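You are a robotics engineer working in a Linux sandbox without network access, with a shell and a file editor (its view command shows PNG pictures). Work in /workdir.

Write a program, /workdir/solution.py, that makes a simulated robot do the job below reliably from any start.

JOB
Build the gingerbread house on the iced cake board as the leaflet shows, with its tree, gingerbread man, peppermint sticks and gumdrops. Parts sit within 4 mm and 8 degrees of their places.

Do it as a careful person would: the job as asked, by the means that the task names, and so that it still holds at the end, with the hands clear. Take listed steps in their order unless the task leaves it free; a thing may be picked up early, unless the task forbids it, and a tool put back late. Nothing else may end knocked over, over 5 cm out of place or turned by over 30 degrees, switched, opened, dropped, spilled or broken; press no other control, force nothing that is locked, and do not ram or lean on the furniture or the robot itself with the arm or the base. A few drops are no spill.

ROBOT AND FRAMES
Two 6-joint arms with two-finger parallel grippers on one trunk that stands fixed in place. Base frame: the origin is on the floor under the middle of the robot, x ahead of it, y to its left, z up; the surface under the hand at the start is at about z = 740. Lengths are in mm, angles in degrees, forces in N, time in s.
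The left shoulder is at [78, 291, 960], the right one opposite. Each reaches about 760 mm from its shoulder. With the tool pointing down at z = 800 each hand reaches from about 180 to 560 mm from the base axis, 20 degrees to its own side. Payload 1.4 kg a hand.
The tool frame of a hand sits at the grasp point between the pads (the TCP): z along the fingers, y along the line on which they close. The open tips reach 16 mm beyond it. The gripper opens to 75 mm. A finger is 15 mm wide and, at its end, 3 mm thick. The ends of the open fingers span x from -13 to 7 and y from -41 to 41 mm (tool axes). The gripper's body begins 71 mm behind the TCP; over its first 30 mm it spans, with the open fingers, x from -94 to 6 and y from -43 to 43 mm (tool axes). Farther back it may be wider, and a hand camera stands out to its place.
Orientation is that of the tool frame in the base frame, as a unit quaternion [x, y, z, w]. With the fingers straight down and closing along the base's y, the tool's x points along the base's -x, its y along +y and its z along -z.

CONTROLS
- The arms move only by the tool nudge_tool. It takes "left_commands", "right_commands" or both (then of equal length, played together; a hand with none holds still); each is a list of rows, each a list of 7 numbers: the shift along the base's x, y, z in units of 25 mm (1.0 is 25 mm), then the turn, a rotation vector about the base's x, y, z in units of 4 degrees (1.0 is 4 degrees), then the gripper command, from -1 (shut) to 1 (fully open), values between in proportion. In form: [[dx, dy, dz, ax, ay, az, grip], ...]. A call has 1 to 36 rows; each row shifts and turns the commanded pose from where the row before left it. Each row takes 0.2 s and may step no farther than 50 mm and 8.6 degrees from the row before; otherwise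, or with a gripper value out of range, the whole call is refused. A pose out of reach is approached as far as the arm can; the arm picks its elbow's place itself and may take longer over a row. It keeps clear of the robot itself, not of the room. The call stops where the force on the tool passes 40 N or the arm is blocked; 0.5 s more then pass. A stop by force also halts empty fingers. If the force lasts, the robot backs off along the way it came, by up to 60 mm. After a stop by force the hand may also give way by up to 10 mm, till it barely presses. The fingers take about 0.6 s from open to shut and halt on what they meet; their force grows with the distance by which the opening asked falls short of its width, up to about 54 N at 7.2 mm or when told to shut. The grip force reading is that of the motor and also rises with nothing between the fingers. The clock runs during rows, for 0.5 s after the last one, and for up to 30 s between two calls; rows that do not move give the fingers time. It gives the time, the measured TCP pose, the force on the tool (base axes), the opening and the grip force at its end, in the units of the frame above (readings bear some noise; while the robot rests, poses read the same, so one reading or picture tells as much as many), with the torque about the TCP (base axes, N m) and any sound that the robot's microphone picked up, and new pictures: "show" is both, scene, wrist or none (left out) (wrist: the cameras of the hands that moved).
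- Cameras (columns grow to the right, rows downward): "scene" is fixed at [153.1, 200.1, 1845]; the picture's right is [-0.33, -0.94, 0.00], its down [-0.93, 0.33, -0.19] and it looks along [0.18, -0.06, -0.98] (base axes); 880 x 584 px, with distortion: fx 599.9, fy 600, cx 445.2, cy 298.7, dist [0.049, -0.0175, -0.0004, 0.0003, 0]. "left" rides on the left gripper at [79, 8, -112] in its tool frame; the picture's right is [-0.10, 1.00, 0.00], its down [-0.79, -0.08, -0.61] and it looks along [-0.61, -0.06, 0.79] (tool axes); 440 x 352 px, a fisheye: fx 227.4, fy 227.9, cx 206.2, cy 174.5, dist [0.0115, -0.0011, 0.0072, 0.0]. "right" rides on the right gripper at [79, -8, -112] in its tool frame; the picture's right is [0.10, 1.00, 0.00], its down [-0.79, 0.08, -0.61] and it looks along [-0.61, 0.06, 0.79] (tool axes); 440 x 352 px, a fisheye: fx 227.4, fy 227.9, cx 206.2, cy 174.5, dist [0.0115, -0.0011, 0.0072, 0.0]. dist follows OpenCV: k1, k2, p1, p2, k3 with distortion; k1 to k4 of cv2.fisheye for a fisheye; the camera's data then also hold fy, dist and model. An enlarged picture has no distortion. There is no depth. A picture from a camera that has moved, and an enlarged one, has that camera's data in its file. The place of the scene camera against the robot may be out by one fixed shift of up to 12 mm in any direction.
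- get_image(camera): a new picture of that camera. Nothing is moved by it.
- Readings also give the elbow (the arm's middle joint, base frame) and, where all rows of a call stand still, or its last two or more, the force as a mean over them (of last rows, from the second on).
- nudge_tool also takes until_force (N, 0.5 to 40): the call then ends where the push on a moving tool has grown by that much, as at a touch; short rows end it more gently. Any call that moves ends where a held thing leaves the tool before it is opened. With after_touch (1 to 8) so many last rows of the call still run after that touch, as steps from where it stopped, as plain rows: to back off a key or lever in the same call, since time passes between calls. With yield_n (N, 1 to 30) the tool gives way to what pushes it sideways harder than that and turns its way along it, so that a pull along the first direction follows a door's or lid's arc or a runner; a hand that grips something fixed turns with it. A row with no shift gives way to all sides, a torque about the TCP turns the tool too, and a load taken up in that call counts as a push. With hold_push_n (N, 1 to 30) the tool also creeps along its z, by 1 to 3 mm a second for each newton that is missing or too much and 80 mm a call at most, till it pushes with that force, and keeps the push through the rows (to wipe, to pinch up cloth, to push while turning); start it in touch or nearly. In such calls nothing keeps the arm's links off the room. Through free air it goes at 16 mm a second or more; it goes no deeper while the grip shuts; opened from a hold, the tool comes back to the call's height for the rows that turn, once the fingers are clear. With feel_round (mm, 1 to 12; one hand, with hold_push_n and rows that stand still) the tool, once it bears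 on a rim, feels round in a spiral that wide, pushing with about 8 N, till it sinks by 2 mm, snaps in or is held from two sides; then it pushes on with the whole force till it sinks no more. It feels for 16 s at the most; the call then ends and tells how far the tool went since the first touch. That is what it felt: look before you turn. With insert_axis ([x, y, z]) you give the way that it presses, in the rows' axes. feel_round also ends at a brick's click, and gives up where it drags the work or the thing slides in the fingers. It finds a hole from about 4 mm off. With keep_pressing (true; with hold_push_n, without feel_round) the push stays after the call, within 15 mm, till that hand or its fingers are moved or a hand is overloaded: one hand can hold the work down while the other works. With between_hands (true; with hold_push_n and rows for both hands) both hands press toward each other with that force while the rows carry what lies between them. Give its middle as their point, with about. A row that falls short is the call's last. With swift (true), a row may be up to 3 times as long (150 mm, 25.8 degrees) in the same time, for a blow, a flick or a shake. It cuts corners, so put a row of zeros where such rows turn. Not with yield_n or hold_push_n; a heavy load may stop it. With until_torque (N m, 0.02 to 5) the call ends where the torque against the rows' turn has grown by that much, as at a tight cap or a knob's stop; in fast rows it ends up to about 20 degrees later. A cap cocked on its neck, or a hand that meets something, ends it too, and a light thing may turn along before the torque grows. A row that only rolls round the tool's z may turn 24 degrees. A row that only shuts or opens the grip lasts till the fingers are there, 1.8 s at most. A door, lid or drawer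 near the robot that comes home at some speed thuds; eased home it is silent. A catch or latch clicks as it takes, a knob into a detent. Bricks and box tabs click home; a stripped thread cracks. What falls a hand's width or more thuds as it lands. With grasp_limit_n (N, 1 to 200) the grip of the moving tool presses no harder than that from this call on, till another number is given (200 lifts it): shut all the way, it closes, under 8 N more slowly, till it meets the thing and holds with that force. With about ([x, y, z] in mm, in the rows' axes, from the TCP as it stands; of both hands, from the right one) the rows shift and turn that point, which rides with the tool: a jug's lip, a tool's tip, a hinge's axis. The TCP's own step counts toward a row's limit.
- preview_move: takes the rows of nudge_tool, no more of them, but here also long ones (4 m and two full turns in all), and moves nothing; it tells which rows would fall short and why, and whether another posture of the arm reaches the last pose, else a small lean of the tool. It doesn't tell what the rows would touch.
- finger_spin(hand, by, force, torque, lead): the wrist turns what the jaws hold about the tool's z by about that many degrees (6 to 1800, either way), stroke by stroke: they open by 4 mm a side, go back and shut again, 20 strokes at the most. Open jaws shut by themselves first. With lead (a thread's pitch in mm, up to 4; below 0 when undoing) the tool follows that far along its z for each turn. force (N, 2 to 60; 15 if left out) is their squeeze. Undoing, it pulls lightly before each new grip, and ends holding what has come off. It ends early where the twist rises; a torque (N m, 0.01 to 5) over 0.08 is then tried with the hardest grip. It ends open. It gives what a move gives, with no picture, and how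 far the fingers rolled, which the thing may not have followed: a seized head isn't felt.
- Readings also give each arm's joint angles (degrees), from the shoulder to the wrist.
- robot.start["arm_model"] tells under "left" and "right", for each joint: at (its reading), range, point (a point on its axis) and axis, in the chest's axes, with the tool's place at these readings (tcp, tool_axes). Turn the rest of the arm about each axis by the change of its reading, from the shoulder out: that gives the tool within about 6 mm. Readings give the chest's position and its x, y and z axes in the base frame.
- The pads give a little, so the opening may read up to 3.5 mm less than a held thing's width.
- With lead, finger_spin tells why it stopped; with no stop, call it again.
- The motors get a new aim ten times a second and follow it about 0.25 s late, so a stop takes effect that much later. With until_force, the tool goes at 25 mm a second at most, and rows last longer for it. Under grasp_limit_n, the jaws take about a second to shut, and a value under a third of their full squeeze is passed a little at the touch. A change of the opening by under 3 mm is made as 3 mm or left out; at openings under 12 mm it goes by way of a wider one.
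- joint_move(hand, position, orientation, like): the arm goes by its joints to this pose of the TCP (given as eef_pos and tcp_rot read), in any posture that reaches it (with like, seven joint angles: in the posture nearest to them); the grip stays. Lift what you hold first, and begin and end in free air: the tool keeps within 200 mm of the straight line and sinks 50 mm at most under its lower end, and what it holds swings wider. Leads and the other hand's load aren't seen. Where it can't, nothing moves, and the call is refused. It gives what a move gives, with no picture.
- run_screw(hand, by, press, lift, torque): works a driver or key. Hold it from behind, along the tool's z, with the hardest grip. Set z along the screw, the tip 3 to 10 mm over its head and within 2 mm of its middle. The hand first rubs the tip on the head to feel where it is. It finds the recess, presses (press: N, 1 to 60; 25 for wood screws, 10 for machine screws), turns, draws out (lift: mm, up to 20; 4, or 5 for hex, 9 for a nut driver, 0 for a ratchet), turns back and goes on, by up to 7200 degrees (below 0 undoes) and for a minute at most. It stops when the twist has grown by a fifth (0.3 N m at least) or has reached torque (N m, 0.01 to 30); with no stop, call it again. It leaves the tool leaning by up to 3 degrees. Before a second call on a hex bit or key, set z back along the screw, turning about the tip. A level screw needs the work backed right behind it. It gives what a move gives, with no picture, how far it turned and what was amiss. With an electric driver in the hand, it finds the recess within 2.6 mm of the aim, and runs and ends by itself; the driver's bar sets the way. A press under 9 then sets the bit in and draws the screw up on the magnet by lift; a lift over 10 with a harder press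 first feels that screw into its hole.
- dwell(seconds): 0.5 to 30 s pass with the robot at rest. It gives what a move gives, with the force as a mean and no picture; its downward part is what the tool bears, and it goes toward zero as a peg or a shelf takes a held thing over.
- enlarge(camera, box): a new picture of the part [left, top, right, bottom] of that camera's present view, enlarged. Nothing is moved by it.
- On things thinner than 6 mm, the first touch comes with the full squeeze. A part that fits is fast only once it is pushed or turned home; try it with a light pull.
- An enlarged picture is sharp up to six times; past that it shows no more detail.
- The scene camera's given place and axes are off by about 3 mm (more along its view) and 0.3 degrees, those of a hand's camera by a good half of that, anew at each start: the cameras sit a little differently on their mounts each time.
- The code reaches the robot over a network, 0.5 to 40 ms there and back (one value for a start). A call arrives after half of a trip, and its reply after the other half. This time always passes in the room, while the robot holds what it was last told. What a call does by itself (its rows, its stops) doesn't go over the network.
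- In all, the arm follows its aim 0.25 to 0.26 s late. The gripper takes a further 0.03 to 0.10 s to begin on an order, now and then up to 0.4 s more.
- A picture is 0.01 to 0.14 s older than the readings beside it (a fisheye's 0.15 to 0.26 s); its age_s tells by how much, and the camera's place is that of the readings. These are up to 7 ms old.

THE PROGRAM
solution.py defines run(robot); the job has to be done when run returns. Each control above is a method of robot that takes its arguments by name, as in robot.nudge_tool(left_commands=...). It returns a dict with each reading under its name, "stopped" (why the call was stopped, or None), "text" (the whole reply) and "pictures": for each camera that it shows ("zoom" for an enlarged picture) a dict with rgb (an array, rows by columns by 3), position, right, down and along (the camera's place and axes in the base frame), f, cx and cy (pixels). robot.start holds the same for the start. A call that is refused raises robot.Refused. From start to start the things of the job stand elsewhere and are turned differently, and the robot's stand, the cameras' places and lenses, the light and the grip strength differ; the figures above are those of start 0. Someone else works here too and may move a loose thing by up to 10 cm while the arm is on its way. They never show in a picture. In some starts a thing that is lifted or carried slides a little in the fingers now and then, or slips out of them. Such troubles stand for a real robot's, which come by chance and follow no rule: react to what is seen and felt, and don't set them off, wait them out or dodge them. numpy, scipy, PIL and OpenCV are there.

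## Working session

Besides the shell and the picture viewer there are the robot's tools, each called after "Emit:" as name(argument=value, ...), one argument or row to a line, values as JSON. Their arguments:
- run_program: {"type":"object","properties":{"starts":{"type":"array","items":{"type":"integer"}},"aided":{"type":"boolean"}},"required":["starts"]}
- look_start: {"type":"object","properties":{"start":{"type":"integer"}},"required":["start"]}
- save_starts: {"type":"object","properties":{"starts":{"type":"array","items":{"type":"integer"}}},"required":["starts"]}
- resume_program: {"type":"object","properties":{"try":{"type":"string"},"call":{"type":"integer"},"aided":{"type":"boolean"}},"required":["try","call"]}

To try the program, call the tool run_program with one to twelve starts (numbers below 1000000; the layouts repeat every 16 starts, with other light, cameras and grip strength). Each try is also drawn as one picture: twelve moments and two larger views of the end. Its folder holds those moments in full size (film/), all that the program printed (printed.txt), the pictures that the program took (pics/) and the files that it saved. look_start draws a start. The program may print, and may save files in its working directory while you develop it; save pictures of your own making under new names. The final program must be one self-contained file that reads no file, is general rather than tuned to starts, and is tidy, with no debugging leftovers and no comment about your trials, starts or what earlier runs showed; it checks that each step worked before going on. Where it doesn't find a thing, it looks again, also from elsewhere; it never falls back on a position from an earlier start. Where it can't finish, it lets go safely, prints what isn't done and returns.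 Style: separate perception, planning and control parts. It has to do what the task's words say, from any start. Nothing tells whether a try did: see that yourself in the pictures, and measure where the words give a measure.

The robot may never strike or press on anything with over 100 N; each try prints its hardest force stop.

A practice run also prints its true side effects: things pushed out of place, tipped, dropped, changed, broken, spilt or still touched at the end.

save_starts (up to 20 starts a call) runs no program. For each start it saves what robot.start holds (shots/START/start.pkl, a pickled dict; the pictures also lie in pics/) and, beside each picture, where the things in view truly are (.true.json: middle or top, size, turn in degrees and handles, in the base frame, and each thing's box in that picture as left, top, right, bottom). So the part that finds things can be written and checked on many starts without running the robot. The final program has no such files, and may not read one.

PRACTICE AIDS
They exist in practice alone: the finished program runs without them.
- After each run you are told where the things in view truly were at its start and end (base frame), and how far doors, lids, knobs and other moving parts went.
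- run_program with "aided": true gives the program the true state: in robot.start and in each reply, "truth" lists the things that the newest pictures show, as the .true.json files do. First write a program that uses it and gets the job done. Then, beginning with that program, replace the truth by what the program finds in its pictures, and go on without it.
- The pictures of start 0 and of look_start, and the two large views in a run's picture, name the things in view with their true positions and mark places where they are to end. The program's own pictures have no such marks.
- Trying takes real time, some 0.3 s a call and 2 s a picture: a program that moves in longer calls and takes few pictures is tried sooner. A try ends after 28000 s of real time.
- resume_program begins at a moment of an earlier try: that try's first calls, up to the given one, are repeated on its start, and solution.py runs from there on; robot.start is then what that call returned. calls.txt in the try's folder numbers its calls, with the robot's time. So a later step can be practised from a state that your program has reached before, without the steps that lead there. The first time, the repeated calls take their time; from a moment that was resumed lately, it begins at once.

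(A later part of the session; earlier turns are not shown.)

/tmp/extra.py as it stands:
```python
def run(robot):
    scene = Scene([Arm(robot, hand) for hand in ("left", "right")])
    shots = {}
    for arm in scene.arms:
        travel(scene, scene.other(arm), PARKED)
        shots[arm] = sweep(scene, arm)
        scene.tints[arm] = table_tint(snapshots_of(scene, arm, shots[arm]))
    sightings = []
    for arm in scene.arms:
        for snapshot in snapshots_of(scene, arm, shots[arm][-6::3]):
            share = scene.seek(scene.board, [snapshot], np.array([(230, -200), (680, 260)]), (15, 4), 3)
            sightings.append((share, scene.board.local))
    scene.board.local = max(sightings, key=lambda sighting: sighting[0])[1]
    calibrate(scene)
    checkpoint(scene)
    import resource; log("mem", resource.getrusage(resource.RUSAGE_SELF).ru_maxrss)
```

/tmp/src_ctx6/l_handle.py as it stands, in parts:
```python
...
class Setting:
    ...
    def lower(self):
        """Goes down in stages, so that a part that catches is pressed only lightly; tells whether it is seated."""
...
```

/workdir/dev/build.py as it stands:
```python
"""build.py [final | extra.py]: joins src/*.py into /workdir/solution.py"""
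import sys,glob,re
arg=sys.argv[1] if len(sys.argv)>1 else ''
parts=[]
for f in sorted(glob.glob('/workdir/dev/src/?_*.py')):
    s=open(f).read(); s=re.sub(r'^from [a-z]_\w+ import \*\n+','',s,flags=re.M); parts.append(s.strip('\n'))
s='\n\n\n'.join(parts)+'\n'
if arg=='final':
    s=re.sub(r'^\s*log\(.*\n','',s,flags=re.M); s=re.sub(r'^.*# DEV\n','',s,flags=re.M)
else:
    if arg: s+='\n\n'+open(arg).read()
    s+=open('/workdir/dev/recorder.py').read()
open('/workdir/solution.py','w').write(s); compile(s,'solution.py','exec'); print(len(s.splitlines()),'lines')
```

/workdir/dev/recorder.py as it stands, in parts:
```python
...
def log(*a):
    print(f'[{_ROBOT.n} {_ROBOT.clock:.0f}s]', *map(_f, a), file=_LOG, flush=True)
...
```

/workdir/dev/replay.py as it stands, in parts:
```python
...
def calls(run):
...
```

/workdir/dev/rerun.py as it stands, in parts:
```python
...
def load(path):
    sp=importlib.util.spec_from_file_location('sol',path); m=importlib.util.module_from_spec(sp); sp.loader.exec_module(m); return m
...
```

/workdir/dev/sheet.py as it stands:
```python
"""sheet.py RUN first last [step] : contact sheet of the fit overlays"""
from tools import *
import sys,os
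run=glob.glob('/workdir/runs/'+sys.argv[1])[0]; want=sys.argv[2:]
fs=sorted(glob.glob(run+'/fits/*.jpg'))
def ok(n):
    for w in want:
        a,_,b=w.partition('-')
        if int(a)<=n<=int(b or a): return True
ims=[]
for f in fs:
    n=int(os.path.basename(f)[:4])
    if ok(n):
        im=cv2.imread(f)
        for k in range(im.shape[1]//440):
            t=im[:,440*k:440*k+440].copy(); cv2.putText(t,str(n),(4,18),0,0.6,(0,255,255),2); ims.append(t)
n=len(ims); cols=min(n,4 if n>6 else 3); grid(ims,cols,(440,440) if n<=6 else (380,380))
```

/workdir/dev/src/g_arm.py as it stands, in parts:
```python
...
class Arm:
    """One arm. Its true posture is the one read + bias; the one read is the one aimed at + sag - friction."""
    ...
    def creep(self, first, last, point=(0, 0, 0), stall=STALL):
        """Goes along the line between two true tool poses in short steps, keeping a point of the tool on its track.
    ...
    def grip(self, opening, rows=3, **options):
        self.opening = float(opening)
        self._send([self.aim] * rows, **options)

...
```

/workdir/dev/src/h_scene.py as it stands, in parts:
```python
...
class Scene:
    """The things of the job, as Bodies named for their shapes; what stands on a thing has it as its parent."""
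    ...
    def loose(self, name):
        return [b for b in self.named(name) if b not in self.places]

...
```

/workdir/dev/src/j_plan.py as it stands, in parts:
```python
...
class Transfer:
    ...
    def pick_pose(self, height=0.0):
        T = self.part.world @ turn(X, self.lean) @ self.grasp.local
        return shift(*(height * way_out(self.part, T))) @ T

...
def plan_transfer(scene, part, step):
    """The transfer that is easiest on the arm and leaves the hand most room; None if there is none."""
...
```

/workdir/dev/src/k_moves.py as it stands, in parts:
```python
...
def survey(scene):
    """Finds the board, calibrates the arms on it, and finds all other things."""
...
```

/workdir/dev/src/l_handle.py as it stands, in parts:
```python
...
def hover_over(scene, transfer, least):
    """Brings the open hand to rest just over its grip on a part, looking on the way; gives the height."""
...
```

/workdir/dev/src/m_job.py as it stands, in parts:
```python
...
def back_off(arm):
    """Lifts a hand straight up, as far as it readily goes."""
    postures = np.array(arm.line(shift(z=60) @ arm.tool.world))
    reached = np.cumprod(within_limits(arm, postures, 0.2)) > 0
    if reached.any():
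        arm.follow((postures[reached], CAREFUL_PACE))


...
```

```bash
cd /workdir/runs; ls 052_start69 | head -20; grep -l -i "broken" 05[0-4]*/*.txt 04[78]*/*.txt 2>/dev/null | head -30; cd ../dev; cat > /tmp/s2.py <<'EOF'
import pickle,glob
for d in ['052_start69','052_start89','054_start109','054_start97']:
    f=open('/workdir/runs/'+d+'/calls.pkl','rb'); C=[]
    try:
        while True: C.append(pickle.load(f))
    except Exception: pass
    k=[i for i,c in enumerate(C) if c[3].get('stopped')][0]
    print(d)
    for n,name,a,r in C[k-2:k+4]:
        if 'right_commands' in a: print('  ',n,len(a['right_commands']),round((a['right_commands'][-1][6]+1)*37.5,1),a.get('grasp_limit_n'),r['right_finger_gap'],r['right_finger_force'],r['clock'],r['stopped'],[l for l in r['text'].split('\n') if 'sound' in l.lower() or 'hear' in l.lower()])
EOF
./py /tmp/s2.py; grep -n "def stick" -A8 src/b_kit.py; grep -n "def seek" -B2 -A75 src/h_scene.py; grep -n "^def search" -A40 src/k_moves.py
```

```text
calls.pkl
calls.txt
film
film.png
fits
log.txt
looks.pkl
pics
printed.txt
solution.py
052_start69
   128 1 30.0 None 30.0 0.1 254.3 None []
   129 1 30.0 None 30.0 0.0 255.1 None []
   130 3 7.0 14 11.1 0.0 257.6 stopped in row 3 (right hand): the held thing left the tool; the commanded pose is now the measured one []
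   131 1 22.0 None 21.8 0.1 258.6 None []
   132 9 22.0 None 21.8 0.0 260.9 None []
052_start89
   101 1 30.0 None 30.0 0.0 184.9 None []
   102 1 30.0 None 30.0 0.0 185.6 None []
   103 3 7.0 10 5.5 36.6 188.6 stopped in row 3 (right hand): the held thing left the tool; the commanded pose is now the measured one []
   104 1 22.0 None 22.2 0.1 189.8 None []
   105 9 22.0 None 22.2 0.1 192.1 None []
   106 36 30.0 None 30.3 0.0 201.2 None []
054_start109
   91 1 30.0 200 30.7 0.0 188.4 None []
   92 1 7.1 None 7.1 29.7 189.3 None []
   93 4 7.1 None 12.0 0.1 189.8 stopped in row 1 (right hand): the held thing left the tool; the commanded pose is now the measured one []
   94 1 24.0 200 24.2 0.1 190.8 None []
   95 1 7.1 None 7.8 6.6 191.7 None []
   96 1 24.0 200 23.8 0.0 192.6 None []
054_start97
   90 1 30.3 None 29.9 0.0 182.6 None []
   91 1 30.0 200 29.9 0.1 183.3 None []
   92 1 7.1 None 11.2 0.0 184.5 stopped in row 1 (right hand): the held thing left the tool; the commanded pose is now the measured one []
   93 1 18.0 200 18.3 0.1 185.4 None []
   94 1 7.1 None 7.9 8.6 186.3 None []
   95 1 24.0 200 24.0 0.1 187.2 None []
88:def stick():
89-    """Its stripes would pass for its ends, so only its long sides make its outline."""
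90-    mesh = lathe([(0, 0), (4.7, 0), (4.7, STICK_LENGTH), (0, STICK_LENGTH)], CANDY, 12)
91-    long = np.ptp(mesh.ends[..., 2], axis=1) > 1
92-    return Mesh(mesh.triangles, CANDY, (mesh.ends[long], mesh.sides[long], mesh.edge_material[long]))
93-
94-
95-def rack(half_width):
96-    rails = [block((3.6 - half_width, y + s - 3.5, RACK_FLOOR), (half_width - 3.6, y + s + 3.5, 17), TEAL)
110-        return BOARD_TOP if thing is self.board or (over_board and thing in self.fallen) else TABLE_Z
111-
112:    def seek(self, thing, snapshots, area=WORK_AREA, spread=(2, 0.5), count=10):
113-        """Puts a thing where the snapshots show it best; gives the share of its outline that shows there."""
114-        rests = [(np.eye(4), *STANDING[thing.name])] if thing.name in STANDING else []
115-        rests += [(rest, 360, 15) for rest in LYING.get(thing.name, ()) if thing in self.fallen]
116-        last_yaw, trials = yaw_of(thing.local), []
117-        for rest, period, step in rests:
118-            trials += self._trials(thing, rest, np.arange(0, period, step), snapshots, area, spread, count)
119-        log("seek", thing.name, [(round(t[1], 2), *np.round(t[2][:2, 3]).astype(int).tolist(), round(yaw_of(t[2])), int(t[2][2, :3].__abs__().argmax())) for t in sorted(trials, key=lambda t: -t[0])[:6]], len(trials))
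120-        _, share, thing.local, self.seen_from = max(trials, key=lambda trial: trial[0])
121-        if not thing.lies:
122-            period = STANDING[thing.name][0]
123-            thing.local = thing.local @ turn(Z, period * round((last_yaw - yaw_of(thing.local)) / period))
124-        return share
125-
126-    def _trials(self, thing, rest, yaws, snapshots, area, spread, count):
127-        """Fits of a thing that rests in one way: where its colours show; a small one also at all turns round the best."""
128-        trials, scatter = [], np.random.default_rng(0)
129-        meshes = [b.mesh.moved(rest @ inverse(thing.world) @ b.world) for b in self.family(thing)]
130-        field = ColourField(snapshots, area, joined(meshes))
131-
132-        def try_at(T, weight):
133-            thing.local = shift(z=self.level_of(thing, T[:3, 3]) - T[2, 3]) @ T @ rest
134-            share, seen_from = self._verify(thing, snapshots, spread, resting(thing, 10, 10))
135-            trials.append((share * weight, share, thing.local, seen_from))
136-
137-        level = BOARD_TOP if thing is self.board else TABLE_Z
138-        for score, T in field.candidates(level, yaws, count, lambda x, y: self.may_be_at(thing, x, y)):
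139-            for yaw in STANDING_DOUBTS.get(thing.name, (0,)):
140-                try_at(T @ turn(Z, yaw), score ** 0.25)
141-            if max(trial[1] for trial in trials) > SURE_SHARE:
142-                break
143-        for yaw in scatter.permutation(np.arange(0, 360, 15)) if thing.name in LYING and len(yaws) > 1 else ():
144-            merit, share, local, _ = max(trials, key=lambda trial: trial[0])
145-            if FAINT_SHARE < share < FULL_SHARE:
146-                try_at(local @ inverse(rest) @ shift(*scatter.normal(0, 4, 2)) @ turn(Z, yaw), merit / share)
147-        return trials
148-
149-    def find_lean(self, part, snapshots, share):
150-        """A part that has fallen may lean on something: tries it askew, and gives the best share."""
151-        best, scatter = part.local, np.random.default_rng(0)
152-        for spread in np.tile((2.0, 1.4, 1.0, 0.6, 0.3), LEANING_ROUNDS):
153-            jolt = twist_pose(scatter.normal(0, spread * np.repeat((6, 0.4), 3)))
154-            part.local = best @ part.middle @ jolt @ inverse(part.middle)
155-            found = self._verify(part, snapshots, (3, 0.7), np.repeat((15, 25), 3))[0]
156-            if found > share:
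157-                share, best = found, part.local
158-        part.local = best
159-        return share
160-
161-    def _verify(self, thing, snapshots, spread, freedom):
162-        """Fits a thing to the snapshots that show it largest; gives its support and the pose of their first camera."""
163-        family, (material, marks) = self.family(thing), colour_marks(thing.mesh)[0][0]
164-
165-        def size(view):
166-            return view.f[0] / np.linalg.norm((view.camera.world - thing.world)[:3, 3])
167-
168-        def worth(s):
169-            return s.sample(apply(thing.world, marks)[None])[1].mean() ** 2 * np.sqrt(size(s.view))
170-
171-        chosen = [s.detached() for s in sorted(snapshots, key=worth, reverse=True)[:3] if worth(s) > 0.1]
172-        if not chosen:
173-            return 0.0, snapshots[0].view.camera.world
174-        views, others = [s.view for s in chosen], [b for b in self.near(thing.position) if b in self.things or b is self.mount]
175-        free = {thing: freedom, **{v.camera: np.repeat(spread, 3) for v in views}}
176-        fit = Fit(views, family, others, free, (30, 22) * int(size(views[0]) > 2.4) + (16, 12, 9, 7, 5, 3))
177-        share = float(np.mean([fit.support([b])[1] for b in family]))
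178-        if thing.name in LYING:
179-            shown = np.vstack([s.colours_at(apply(thing.world, marks), others) for s in chosen])
180-            capped = (thing.name == "chimney") * (0.6 if thing in self.fallen else 0.8)
181-            share *= np.clip(likeness(shown.sum(axis=0) / max(len(shown), 8), material) / LEAST_LIKENESS, capped, 1)
182-        return share, views[0].camera.world
183-
184-    def place_mount(self, views):
185-        """The plate that carries the arms overhangs the table; where its edge shows, its place is measured."""
186-        self.mount.mesh = block((MOUNT_HIGH[0] - 300, -380, MOUNT_LOW[2]), (MOUNT_HIGH[0], 380, MOUNT_HIGH[2]), HAND)
187-        fit = Fit(views, [self.mount], [], {self.mount: (5, 0.01, 0.01, 0.002, 0.002, 0.3)}, (20, 14, 9, 6))
142:def search(scene, thing):
143-    """Looks for a thing on the table: round where it was thought to be, from several sides, and then everywhere."""
144-    last, known = thing.local, scene.landmarks(thing)
145-    spots = [np.array(spot) for spot in product((230, 420, 600), range(-440, 561, 200))]
146-    spots = [last[:2, 3]] * 3 + sorted(filter(scene.on_table, spots), key=lambda spot: np.linalg.norm(spot - last[:2, 3]))
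147-    snapshots = []
148-    for spot in spots:
149-        area = np.clip(spot + [(-SEARCH_REACH,), (SEARCH_REACH,)], *WORK_AREA)
150-        cells = np.array([(x, y, TABLE_Z + 10) for x in np.linspace(*area[:, 0], 9) for y in np.linspace(*area[:, 1], 9)])
151-        unseen = 0.3 ** sum((s.sample(cells[None])[1][0] for s in snapshots), np.zeros(len(cells)))
152-        thing.local = shift(z=-200) @ last
153-        for arm in sorted(scene.arms, key=lambda a: (bool(a.held), np.linalg.norm(a.linkage.base[:2] - spot))):
154-            postures = watching_postures(scene, arm, cells, np.outer(unseen, Z), SEARCH_HEIGHT)
155-            if travel_to_any(scene, arm, away_from(arm, postures, [s.view.camera.position for s in snapshots[-2:]])):
156-                snapshots.append(scene.snapshot(arm, arm.close_up(cells), known))
157-                share = scene.seek(thing, snapshots, area, (4, 1))
158-                if share > 0.6 * LEAST_SHARE and inspect(scene, thing) if thing in scene.fallen else share > LEAST_SHARE:
159-                    return
160-                break
161-    thing.local = shift(z=-200) @ last
162-    raise Trouble(f"the {thing.name} is not to be found")
163-
164-
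165-def survey(scene):
166-    """Finds the board, calibrates the arms on it, and finds all other things."""
167-    tiles, sightings = {}, []
168-    for arm in scene.arms:
169-        travel(scene, scene.other(arm), PARKED)
170-        tiles[arm], wide = sweep(scene, arm)
171-        scene.tints[arm] = table_tint(snapshots_of(scene, arm, tiles[arm]))
172-        for snapshot in snapshots_of(scene, arm, wide):
173-            share = scene.seek(scene.board, [snapshot], np.array([(230, -200), (680, 260)]), (15, 4), 3)
174-            sightings.append((share, scene.board.local))
175-    scene.board.local = max(sightings, key=lambda sighting: sighting[0])[1]
176-    calibrate(scene)
177-    snapshots = [s for arm in scene.arms for s in snapshots_of(scene, arm, tiles[arm])]
178-    scene.table = table_outline(snapshots)
179-    found, doubtful = scene.board, []
180-    for name in LOOSE:
181-        for snapshot in snapshots:
182-            snapshot.cover(scene.family(found))
```

```bash
cd /workdir/dev && ./py sheet.py 053_start107 1078-1100; ls /tmp/*.png /tmp/*.jpg 2>/dev/null | tail -3; grep -n "def grid" -A8 tools.py
```

```text
/tmp/g1.png
/tmp/v.png
/tmp/v1.png
3:def grid(ims,n,size=None,out='/tmp/v.png'):
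4-    if size is None: size=ims[0].shape[1::-1]
5-    def fit(i):
6-        s=min(size[0]/i.shape[1],size[1]/i.shape[0]); j=cv2.resize(i,(int(i.shape[1]*s),int(i.shape[0]*s)),interpolation=cv2.INTER_AREA) if s!=1 else i
7-        o=np.zeros((size[1],size[0],3),np.uint8); o[:j.shape[0],:j.shape[1]]=j; return o
8-    ims=[fit(i) for i in ims]
9-    while len(ims)%n: ims.append(ims[0]*0)
10-    cv2.imwrite(out,np.vstack([np.hstack(ims[i:i+n]) for i in range(0,len(ims),n)]))
11-def rectify(z,O,U,V,ur,vr,s=4,gain=1.5,gridstep=10):
```

View /tmp/v.png

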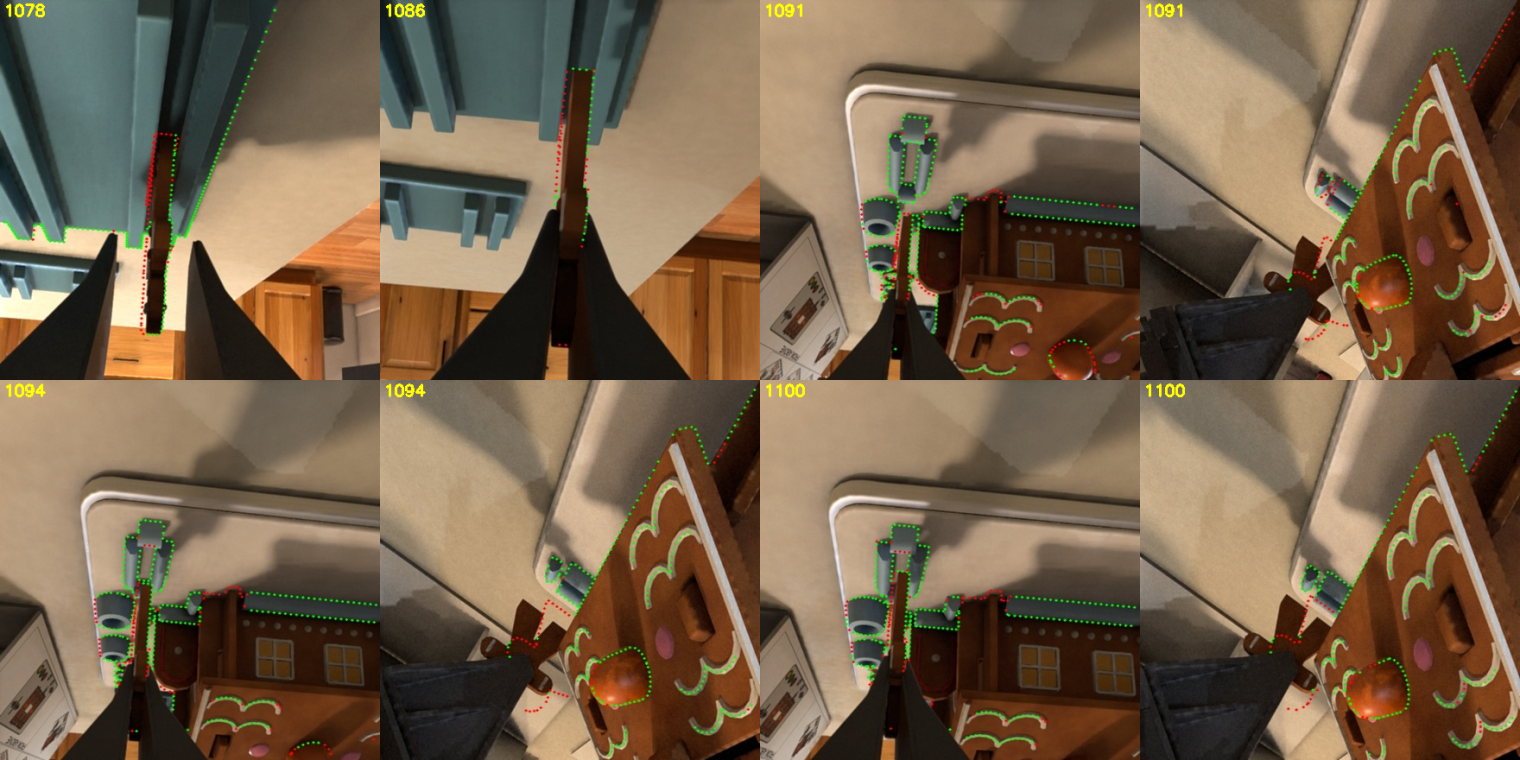

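```bash
cd /workdir/dev && cat > /tmp/exp.py <<'EOF'
def _onto(scene, part):
    step = [s for g in _leaflet_() for s in g if s.name == "stick"][0]
    transfer = plan_transfer(scene, part, step)
    arm = transfer.arm
    height = hover_over(scene, transfer, 0.4)
    arm.creep(transfer.pick_pose(height), transfer.pick_pose())
    return arm
_leaflet_ = leaflet
def run(robot):
    scene = Scene([Arm(robot, h) for h in ("left", "right")]); survey(scene)
    for k, part in enumerate(scene.loose("stick")):
        try: arm = _onto(scene, part)
        except Trouble as t: log("TROUBLE", t); continue
        floor = 8.5
        plan = [(21.5, 10)] * 12 + [(7.1, 10)] * 10 + [(3.5, 10)] * 10 + [(7.1, 20)] * 6 if k == 0 else [(3.5, 10)] * 12 + [(7.1, 10)] * 10 + [(21.5, 10)] * 10 + [(3.5, 20)] * 6
        for i, (way, limit) in enumerate(plan):
            try:
                if way < 10: arm.grip(floor + way + 7, 1, grasp_limit_n=200)
                arm.grip(floor + way, 1, grasp_limit_n=200); g0, t0 = arm.gap, robot.clock
                arm.grip(floor, 3, grasp_limit_n=limit); out = [(arm.gap, arm.squeeze, robot.clock - t0)]
                if i % 4 == 0:
                    arm.grip(floor, 4); out.append((arm.gap, arm.squeeze))
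                log("G", k, way, limit, floor, g0, *out)
                if arm.squeeze > 20: floor = min(floor, arm.gap)
            except Trouble as t: log("G TROUBLE", arm.gap, arm.squeeze)
        with suppress(Trouble): arm.grip(24, 1)
        with suppress(Trouble): back_off(arm)
EOF
./py build.py /tmp/exp.py
```

```text
2932 lines
```

Emit:
run_program(
  starts=[97,98,101,109],
  aided=true,
)

```text
start 97: the program ran to its end; ended at 466 s after 332 calls; force stops 0; side effects: none; picture: runs/055_start97/film.png
truly, at the start (base frame, mm): iced cake board middle [377.0, 40.0, 752.0], turned -180.0 degrees; gingerbread wall middle [242.0, 285.0, 779.0], turned -100.0 degrees; doorway gable middle [345.0, 267.0, 801.0], turned -100.0 degrees; tree half middle [346.0, 465.0, 789.0], turned -98.0 degrees; gingerbread roof middle [294.0, -177.0, 752.0], turned -2.0 degrees; gingerbread wall middle [294.0, 276.0, 779.0], turned -100.0 degrees; window gable middle [396.0, 258.0, 801.0], turned -100.0 degrees; tree half middle [398.0, 458.0, 789.0], turned -98.0 degrees; gingerbread roof middle [415.0, -214.0, 752.0], turned -8.0 degrees; gingerbread door cookie middle [243.0, 479.0, 773.0], turned -98.0 degrees; gingerbread man middle [295.0, 472.0, 778.0], turned -98.0 degrees; gingerbread chimney middle [509.0, -389.0, 763.0], turned -37.0 degrees; peppermint stick middle [516.0, -195.0, 775.0], turned -92.0 degrees; peppermint stick middle [515.0, -235.0, 775.0], turned -92.0 degrees; red gumdrop middle [506.0, -110.0, 750.0], turned 9.0 degrees; green gumdrop middle [360.0, -387.0, 750.0], turned -98.0 degrees
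truly, at the end (base frame, mm): iced cake board middle [377.0, 40.0, 752.0], turned -180.0 degrees; gingerbread wall middle [242.0, 285.0, 779.0], turned -100.0 degrees; doorway gable middle [345.0, 267.0, 801.0], turned -100.0 degrees; tree half middle [346.0, 465.0, 789.0], turned -98.0 degrees; gingerbread roof middle [294.0, -177.0, 752.0], turned -2.0 degrees; gingerbread wall middle [294.0, 276.0, 779.0], turned -100.0 degrees; window gable middle [396.0, 258.0, 801.0], turned -100.0 degrees; tree half middle [398.0, 458.0, 789.0], turned -98.0 degrees; gingerbread roof middle [415.0, -214.0, 752.0], turned -8.0 degrees; gingerbread door cookie middle [243.0, 479.0, 773.0], turned -98.0 degrees; gingerbread man middle [295.0, 472.0, 778.0], turned -98.0 degrees; gingerbread chimney middle [509.0, -389.0, 763.0], turned -37.0 degrees; peppermint stick middle [517.0, -193.0, 775.0], turned -89.0 degrees; peppermint stick middle [516.0, -233.0, 775.0], turned -95.0 degrees; red gumdrop middle [506.0, -110.0, 750.0], turned 9.0 degrees; green gumdrop middle [360.0, -387.0, 750.0], turned -98.0 degrees

start 98: the program ran to its end; ended at 467 s after 331 calls; force stops 0; side effects: ginger stick1 broken; picture: runs/055_start98/film.png
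truly, at the start (base frame, mm): iced cake board middle [460.0, 23.0, 752.0], turned 4.0 degrees; gingerbread wall middle [389.0, 242.0, 779.0], turned -92.0 degrees; doorway gable middle [492.0, 238.0, 801.0], turned -92.0 degrees; tree half middle [513.0, 378.0, 789.0], turned -97.0 degrees; gingerbread roof middle [377.0, -241.0, 752.0], turned -19.0 degrees; gingerbread wall middle [441.0, 240.0, 779.0], turned -92.0 degrees; window gable middle [544.0, 236.0, 801.0], turned -92.0 degrees; tree half middle [564.0, 372.0, 789.0], turned -97.0 degrees; gingerbread roof middle [496.0, -276.0, 752.0], turned -1.0 degrees; gingerbread door cookie middle [409.0, 390.0, 773.0], turned -97.0 degrees; gingerbread man middle [461.0, 384.0, 778.0], turned -97.0 degrees; gingerbread chimney middle [432.0, -455.0, 763.0], turned -170.0 degrees; peppermint stick middle [603.0, -210.0, 775.0], turned -122.0 degrees; peppermint stick middle [582.0, -245.0, 775.0], turned -122.0 degrees; red gumdrop middle [583.0, -318.0, 750.0], turned -6.0 degrees; green gumdrop middle [449.0, -126.0, 750.0], turned 146.0 degrees
truly, at the end (base frame, mm): iced cake board middle [460.0, 23.0, 752.0], turned 4.0 degrees; gingerbread wall middle [389.0, 242.0, 779.0], turned -92.0 degrees; doorway gable middle [492.0, 238.0, 801.0], turned -92.0 degrees; tree half middle [513.0, 378.0, 789.0], turned -97.0 degrees; gingerbread roof middle [377.0, -241.0, 752.0], turned -19.0 degrees; gingerbread wall middle [441.0, 240.0, 779.0], turned -92.0 degrees; window gable middle [544.0, 236.0, 801.0], turned -92.0 degrees; tree half middle [564.0, 372.0, 789.0], turned -97.0 degrees; gingerbread roof middle [496.0, -276.0, 752.0], turned -1.0 degrees; gingerbread door cookie middle [409.0, 390.0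, 773.0], turned -97.0 degrees; gingerbread man middle [461.0, 384.0, 778.0], turned -97.0 degrees; gingerbread chimney middle [432.0, -455.0, 763.0], turned -170.0 degrees; peppermint stick middle [604.0, -210.0, 775.0], turned -119.0 degrees; peppermint stick middle [584.0, -245.0, 775.0], turned -118.0 degrees; red gumdrop middle [583.0, -318.0, 750.0], turned -6.0 degrees; green gumdrop middle [449.0, -126.0, 750.0], turned 146.0 degrees

start 101: the program ran to its end; ended at 535 s after 370 calls; force stops 0; side effects: none; picture: runs/055_start101/film.png
truly, at the start (base frame, mm): iced cake board middle [357.0, 11.0, 752.0], turned -95.0 degrees; gingerbread wall middle [207.0, 240.0, 779.0], turned -90.0 degrees; doorway gable middle [311.0, 240.0, 801.0], turned -90.0 degrees; tree half middle [347.0, 400.0, 789.0], turned -117.0 degrees; gingerbread roof middle [244.0, -274.0, 752.0], turned -1.0 degrees; gingerbread wall middle [259.0, 240.0, 779.0], turned -90.0 degrees; window gable middle [363.0, 240.0, 801.0], turned -90.0 degrees; tree half middle [393.0, 376.0, 789.0], turned -117.0 degrees; gingerbread roof middle [363.0, -267.0, 752.0], turned -4.0 degrees; gingerbread door cookie middle [255.0, 448.0, 773.0], turned -117.0 degrees; gingerbread man middle [301.0, 424.0, 778.0], turned -117.0 degrees; gingerbread chimney middle [466.0, -346.0, 763.0], turned 35.0 degrees; peppermint stick middle [473.0, -213.0, 775.0], turned -77.0 degrees; peppermint stick middle [482.0, -252.0, 775.0], turned -77.0 degrees; red gumdrop middle [478.0, -455.0, 750.0], turned 166.0 degrees; green gumdrop middle [329.0, -444.0, 750.0], turned 172.0 degrees
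truly, at the end (base frame, mm): iced cake board middle [357.0, 11.0, 752.0], turned -95.0 degrees; gingerbread wall middle [207.0, 240.0, 779.0], turned -90.0 degrees; doorway gable middle [311.0, 240.0, 801.0], turned -90.0 degrees; tree half middle [347.0, 400.0, 789.0], turned -117.0 degrees; gingerbread roof middle [244.0, -274.0, 752.0], turned -1.0 degrees; gingerbread wall middle [259.0, 240.0, 779.0], turned -90.0 degrees; window gable middle [363.0, 240.0, 801.0], turned -90.0 degrees; tree half middle [393.0, 376.0, 789.0], turned -117.0 degrees; gingerbread roof middle [363.0, -267.0, 752.0], turned -4.0 degrees; gingerbread door cookie middle [255.0, 448.0, 773.0], turned -117.0 degrees; gingerbread man middle [301.0, 424.0, 778.0], turned -117.0 degrees; gingerbread chimney middle [466.0, -346.0, 763.0], turned 35.0 degrees; peppermint stick middle [476.0, -212.0, 775.0], turned -78.0 degrees; peppermint stick middle [481.0, -252.0, 775.0], turned -78.0 degrees; red gumdrop middle [478.0, -455.0, 750.0], turned 166.0 degrees; green gumdrop middle [329.0, -444.0, 750.0], turned 172.0 degrees

start 109: the program ran to its end; ended at 489 s after 347 calls; force stops 0; side effects: ginger stick1 broken; picture: runs/055_start109/film.png
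truly, at the start (base frame, mm): iced cake board middle [425.0, 20.0, 752.0], turned 8.0 degrees; gingerbread wall middle [343.0, 247.0, 779.0], turned -94.0 degrees; doorway gable middle [447.0, 240.0, 801.0], turned -94.0 degrees; tree half middle [424.0, 438.0, 789.0], turned -61.0 degrees; gingerbread roof middle [340.0, -295.0, 752.0], turned -177.0 degrees; gingerbread wall middle [395.0, 243.0, 779.0], turned -94.0 degrees; window gable middle [499.0, 236.0, 801.0], turned -94.0 degrees; tree half middle [470.0, 463.0, 789.0], turned -61.0 degrees; gingerbread roof middle [465.0, -230.0, 752.0], turned 18.0 degrees; gingerbread door cookie middle [333.0, 388.0, 773.0], turned -61.0 degrees; gingerbread man middle [379.0, 413.0, 778.0], turned -61.0 degrees; gingerbread chimney middle [376.0, -408.0, 763.0], turned -13.0 degrees; peppermint stick middle [563.0, -243.0, 775.0], turned -92.0 degrees; peppermint stick middle [561.0, -283.0, 775.0], turned -92.0 degrees; red gumdrop middle [507.0, -347.0, 750.0], turned -174.0 degrees; green gumdrop middle [559.0, -185.0, 750.0], turned 89.0 degrees
truly, at the end (base frame, mm): iced cake board middle [425.0, 20.0, 752.0], turned 8.0 degrees; gingerbread wall middle [343.0, 247.0, 779.0], turned -94.0 degrees; doorway gable middle [447.0, 240.0, 801.0], turned -94.0 degrees; tree half middle [424.0, 438.0, 789.0], turned -61.0 degrees; gingerbread roof middle [340.0, -295.0, 752.0], turned -177.0 degrees; gingerbread wall middle [395.0, 243.0, 779.0], turned -94.0 degrees; window gable middle [499.0, 236.0, 801.0], turned -94.0 degrees; tree half middle [470.0, 463.0, 789.0], turned -61.0 degrees; gingerbread roof middle [465.0, -230.0, 752.0], turned 18.0 degrees; gingerbread door cookie middle [333.0, 388.0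, 773.0], turned -61.0 degrees; gingerbread man middle [379.0, 413.0, 778.0], turned -61.0 degrees; gingerbread chimney middle [376.0, -408.0, 763.0], turned -13.0 degrees; peppermint stick middle [563.0, -245.0, 775.0], turned -89.0 degrees; peppermint stick middle [562.0, -284.0, 775.0], turned -91.0 degrees; red gumdrop middle [507.0, -347.0, 750.0], turned -174.0 degrees; green gumdrop middle [559.0, -185.0, 750.0], turned 89.0 degrees
```

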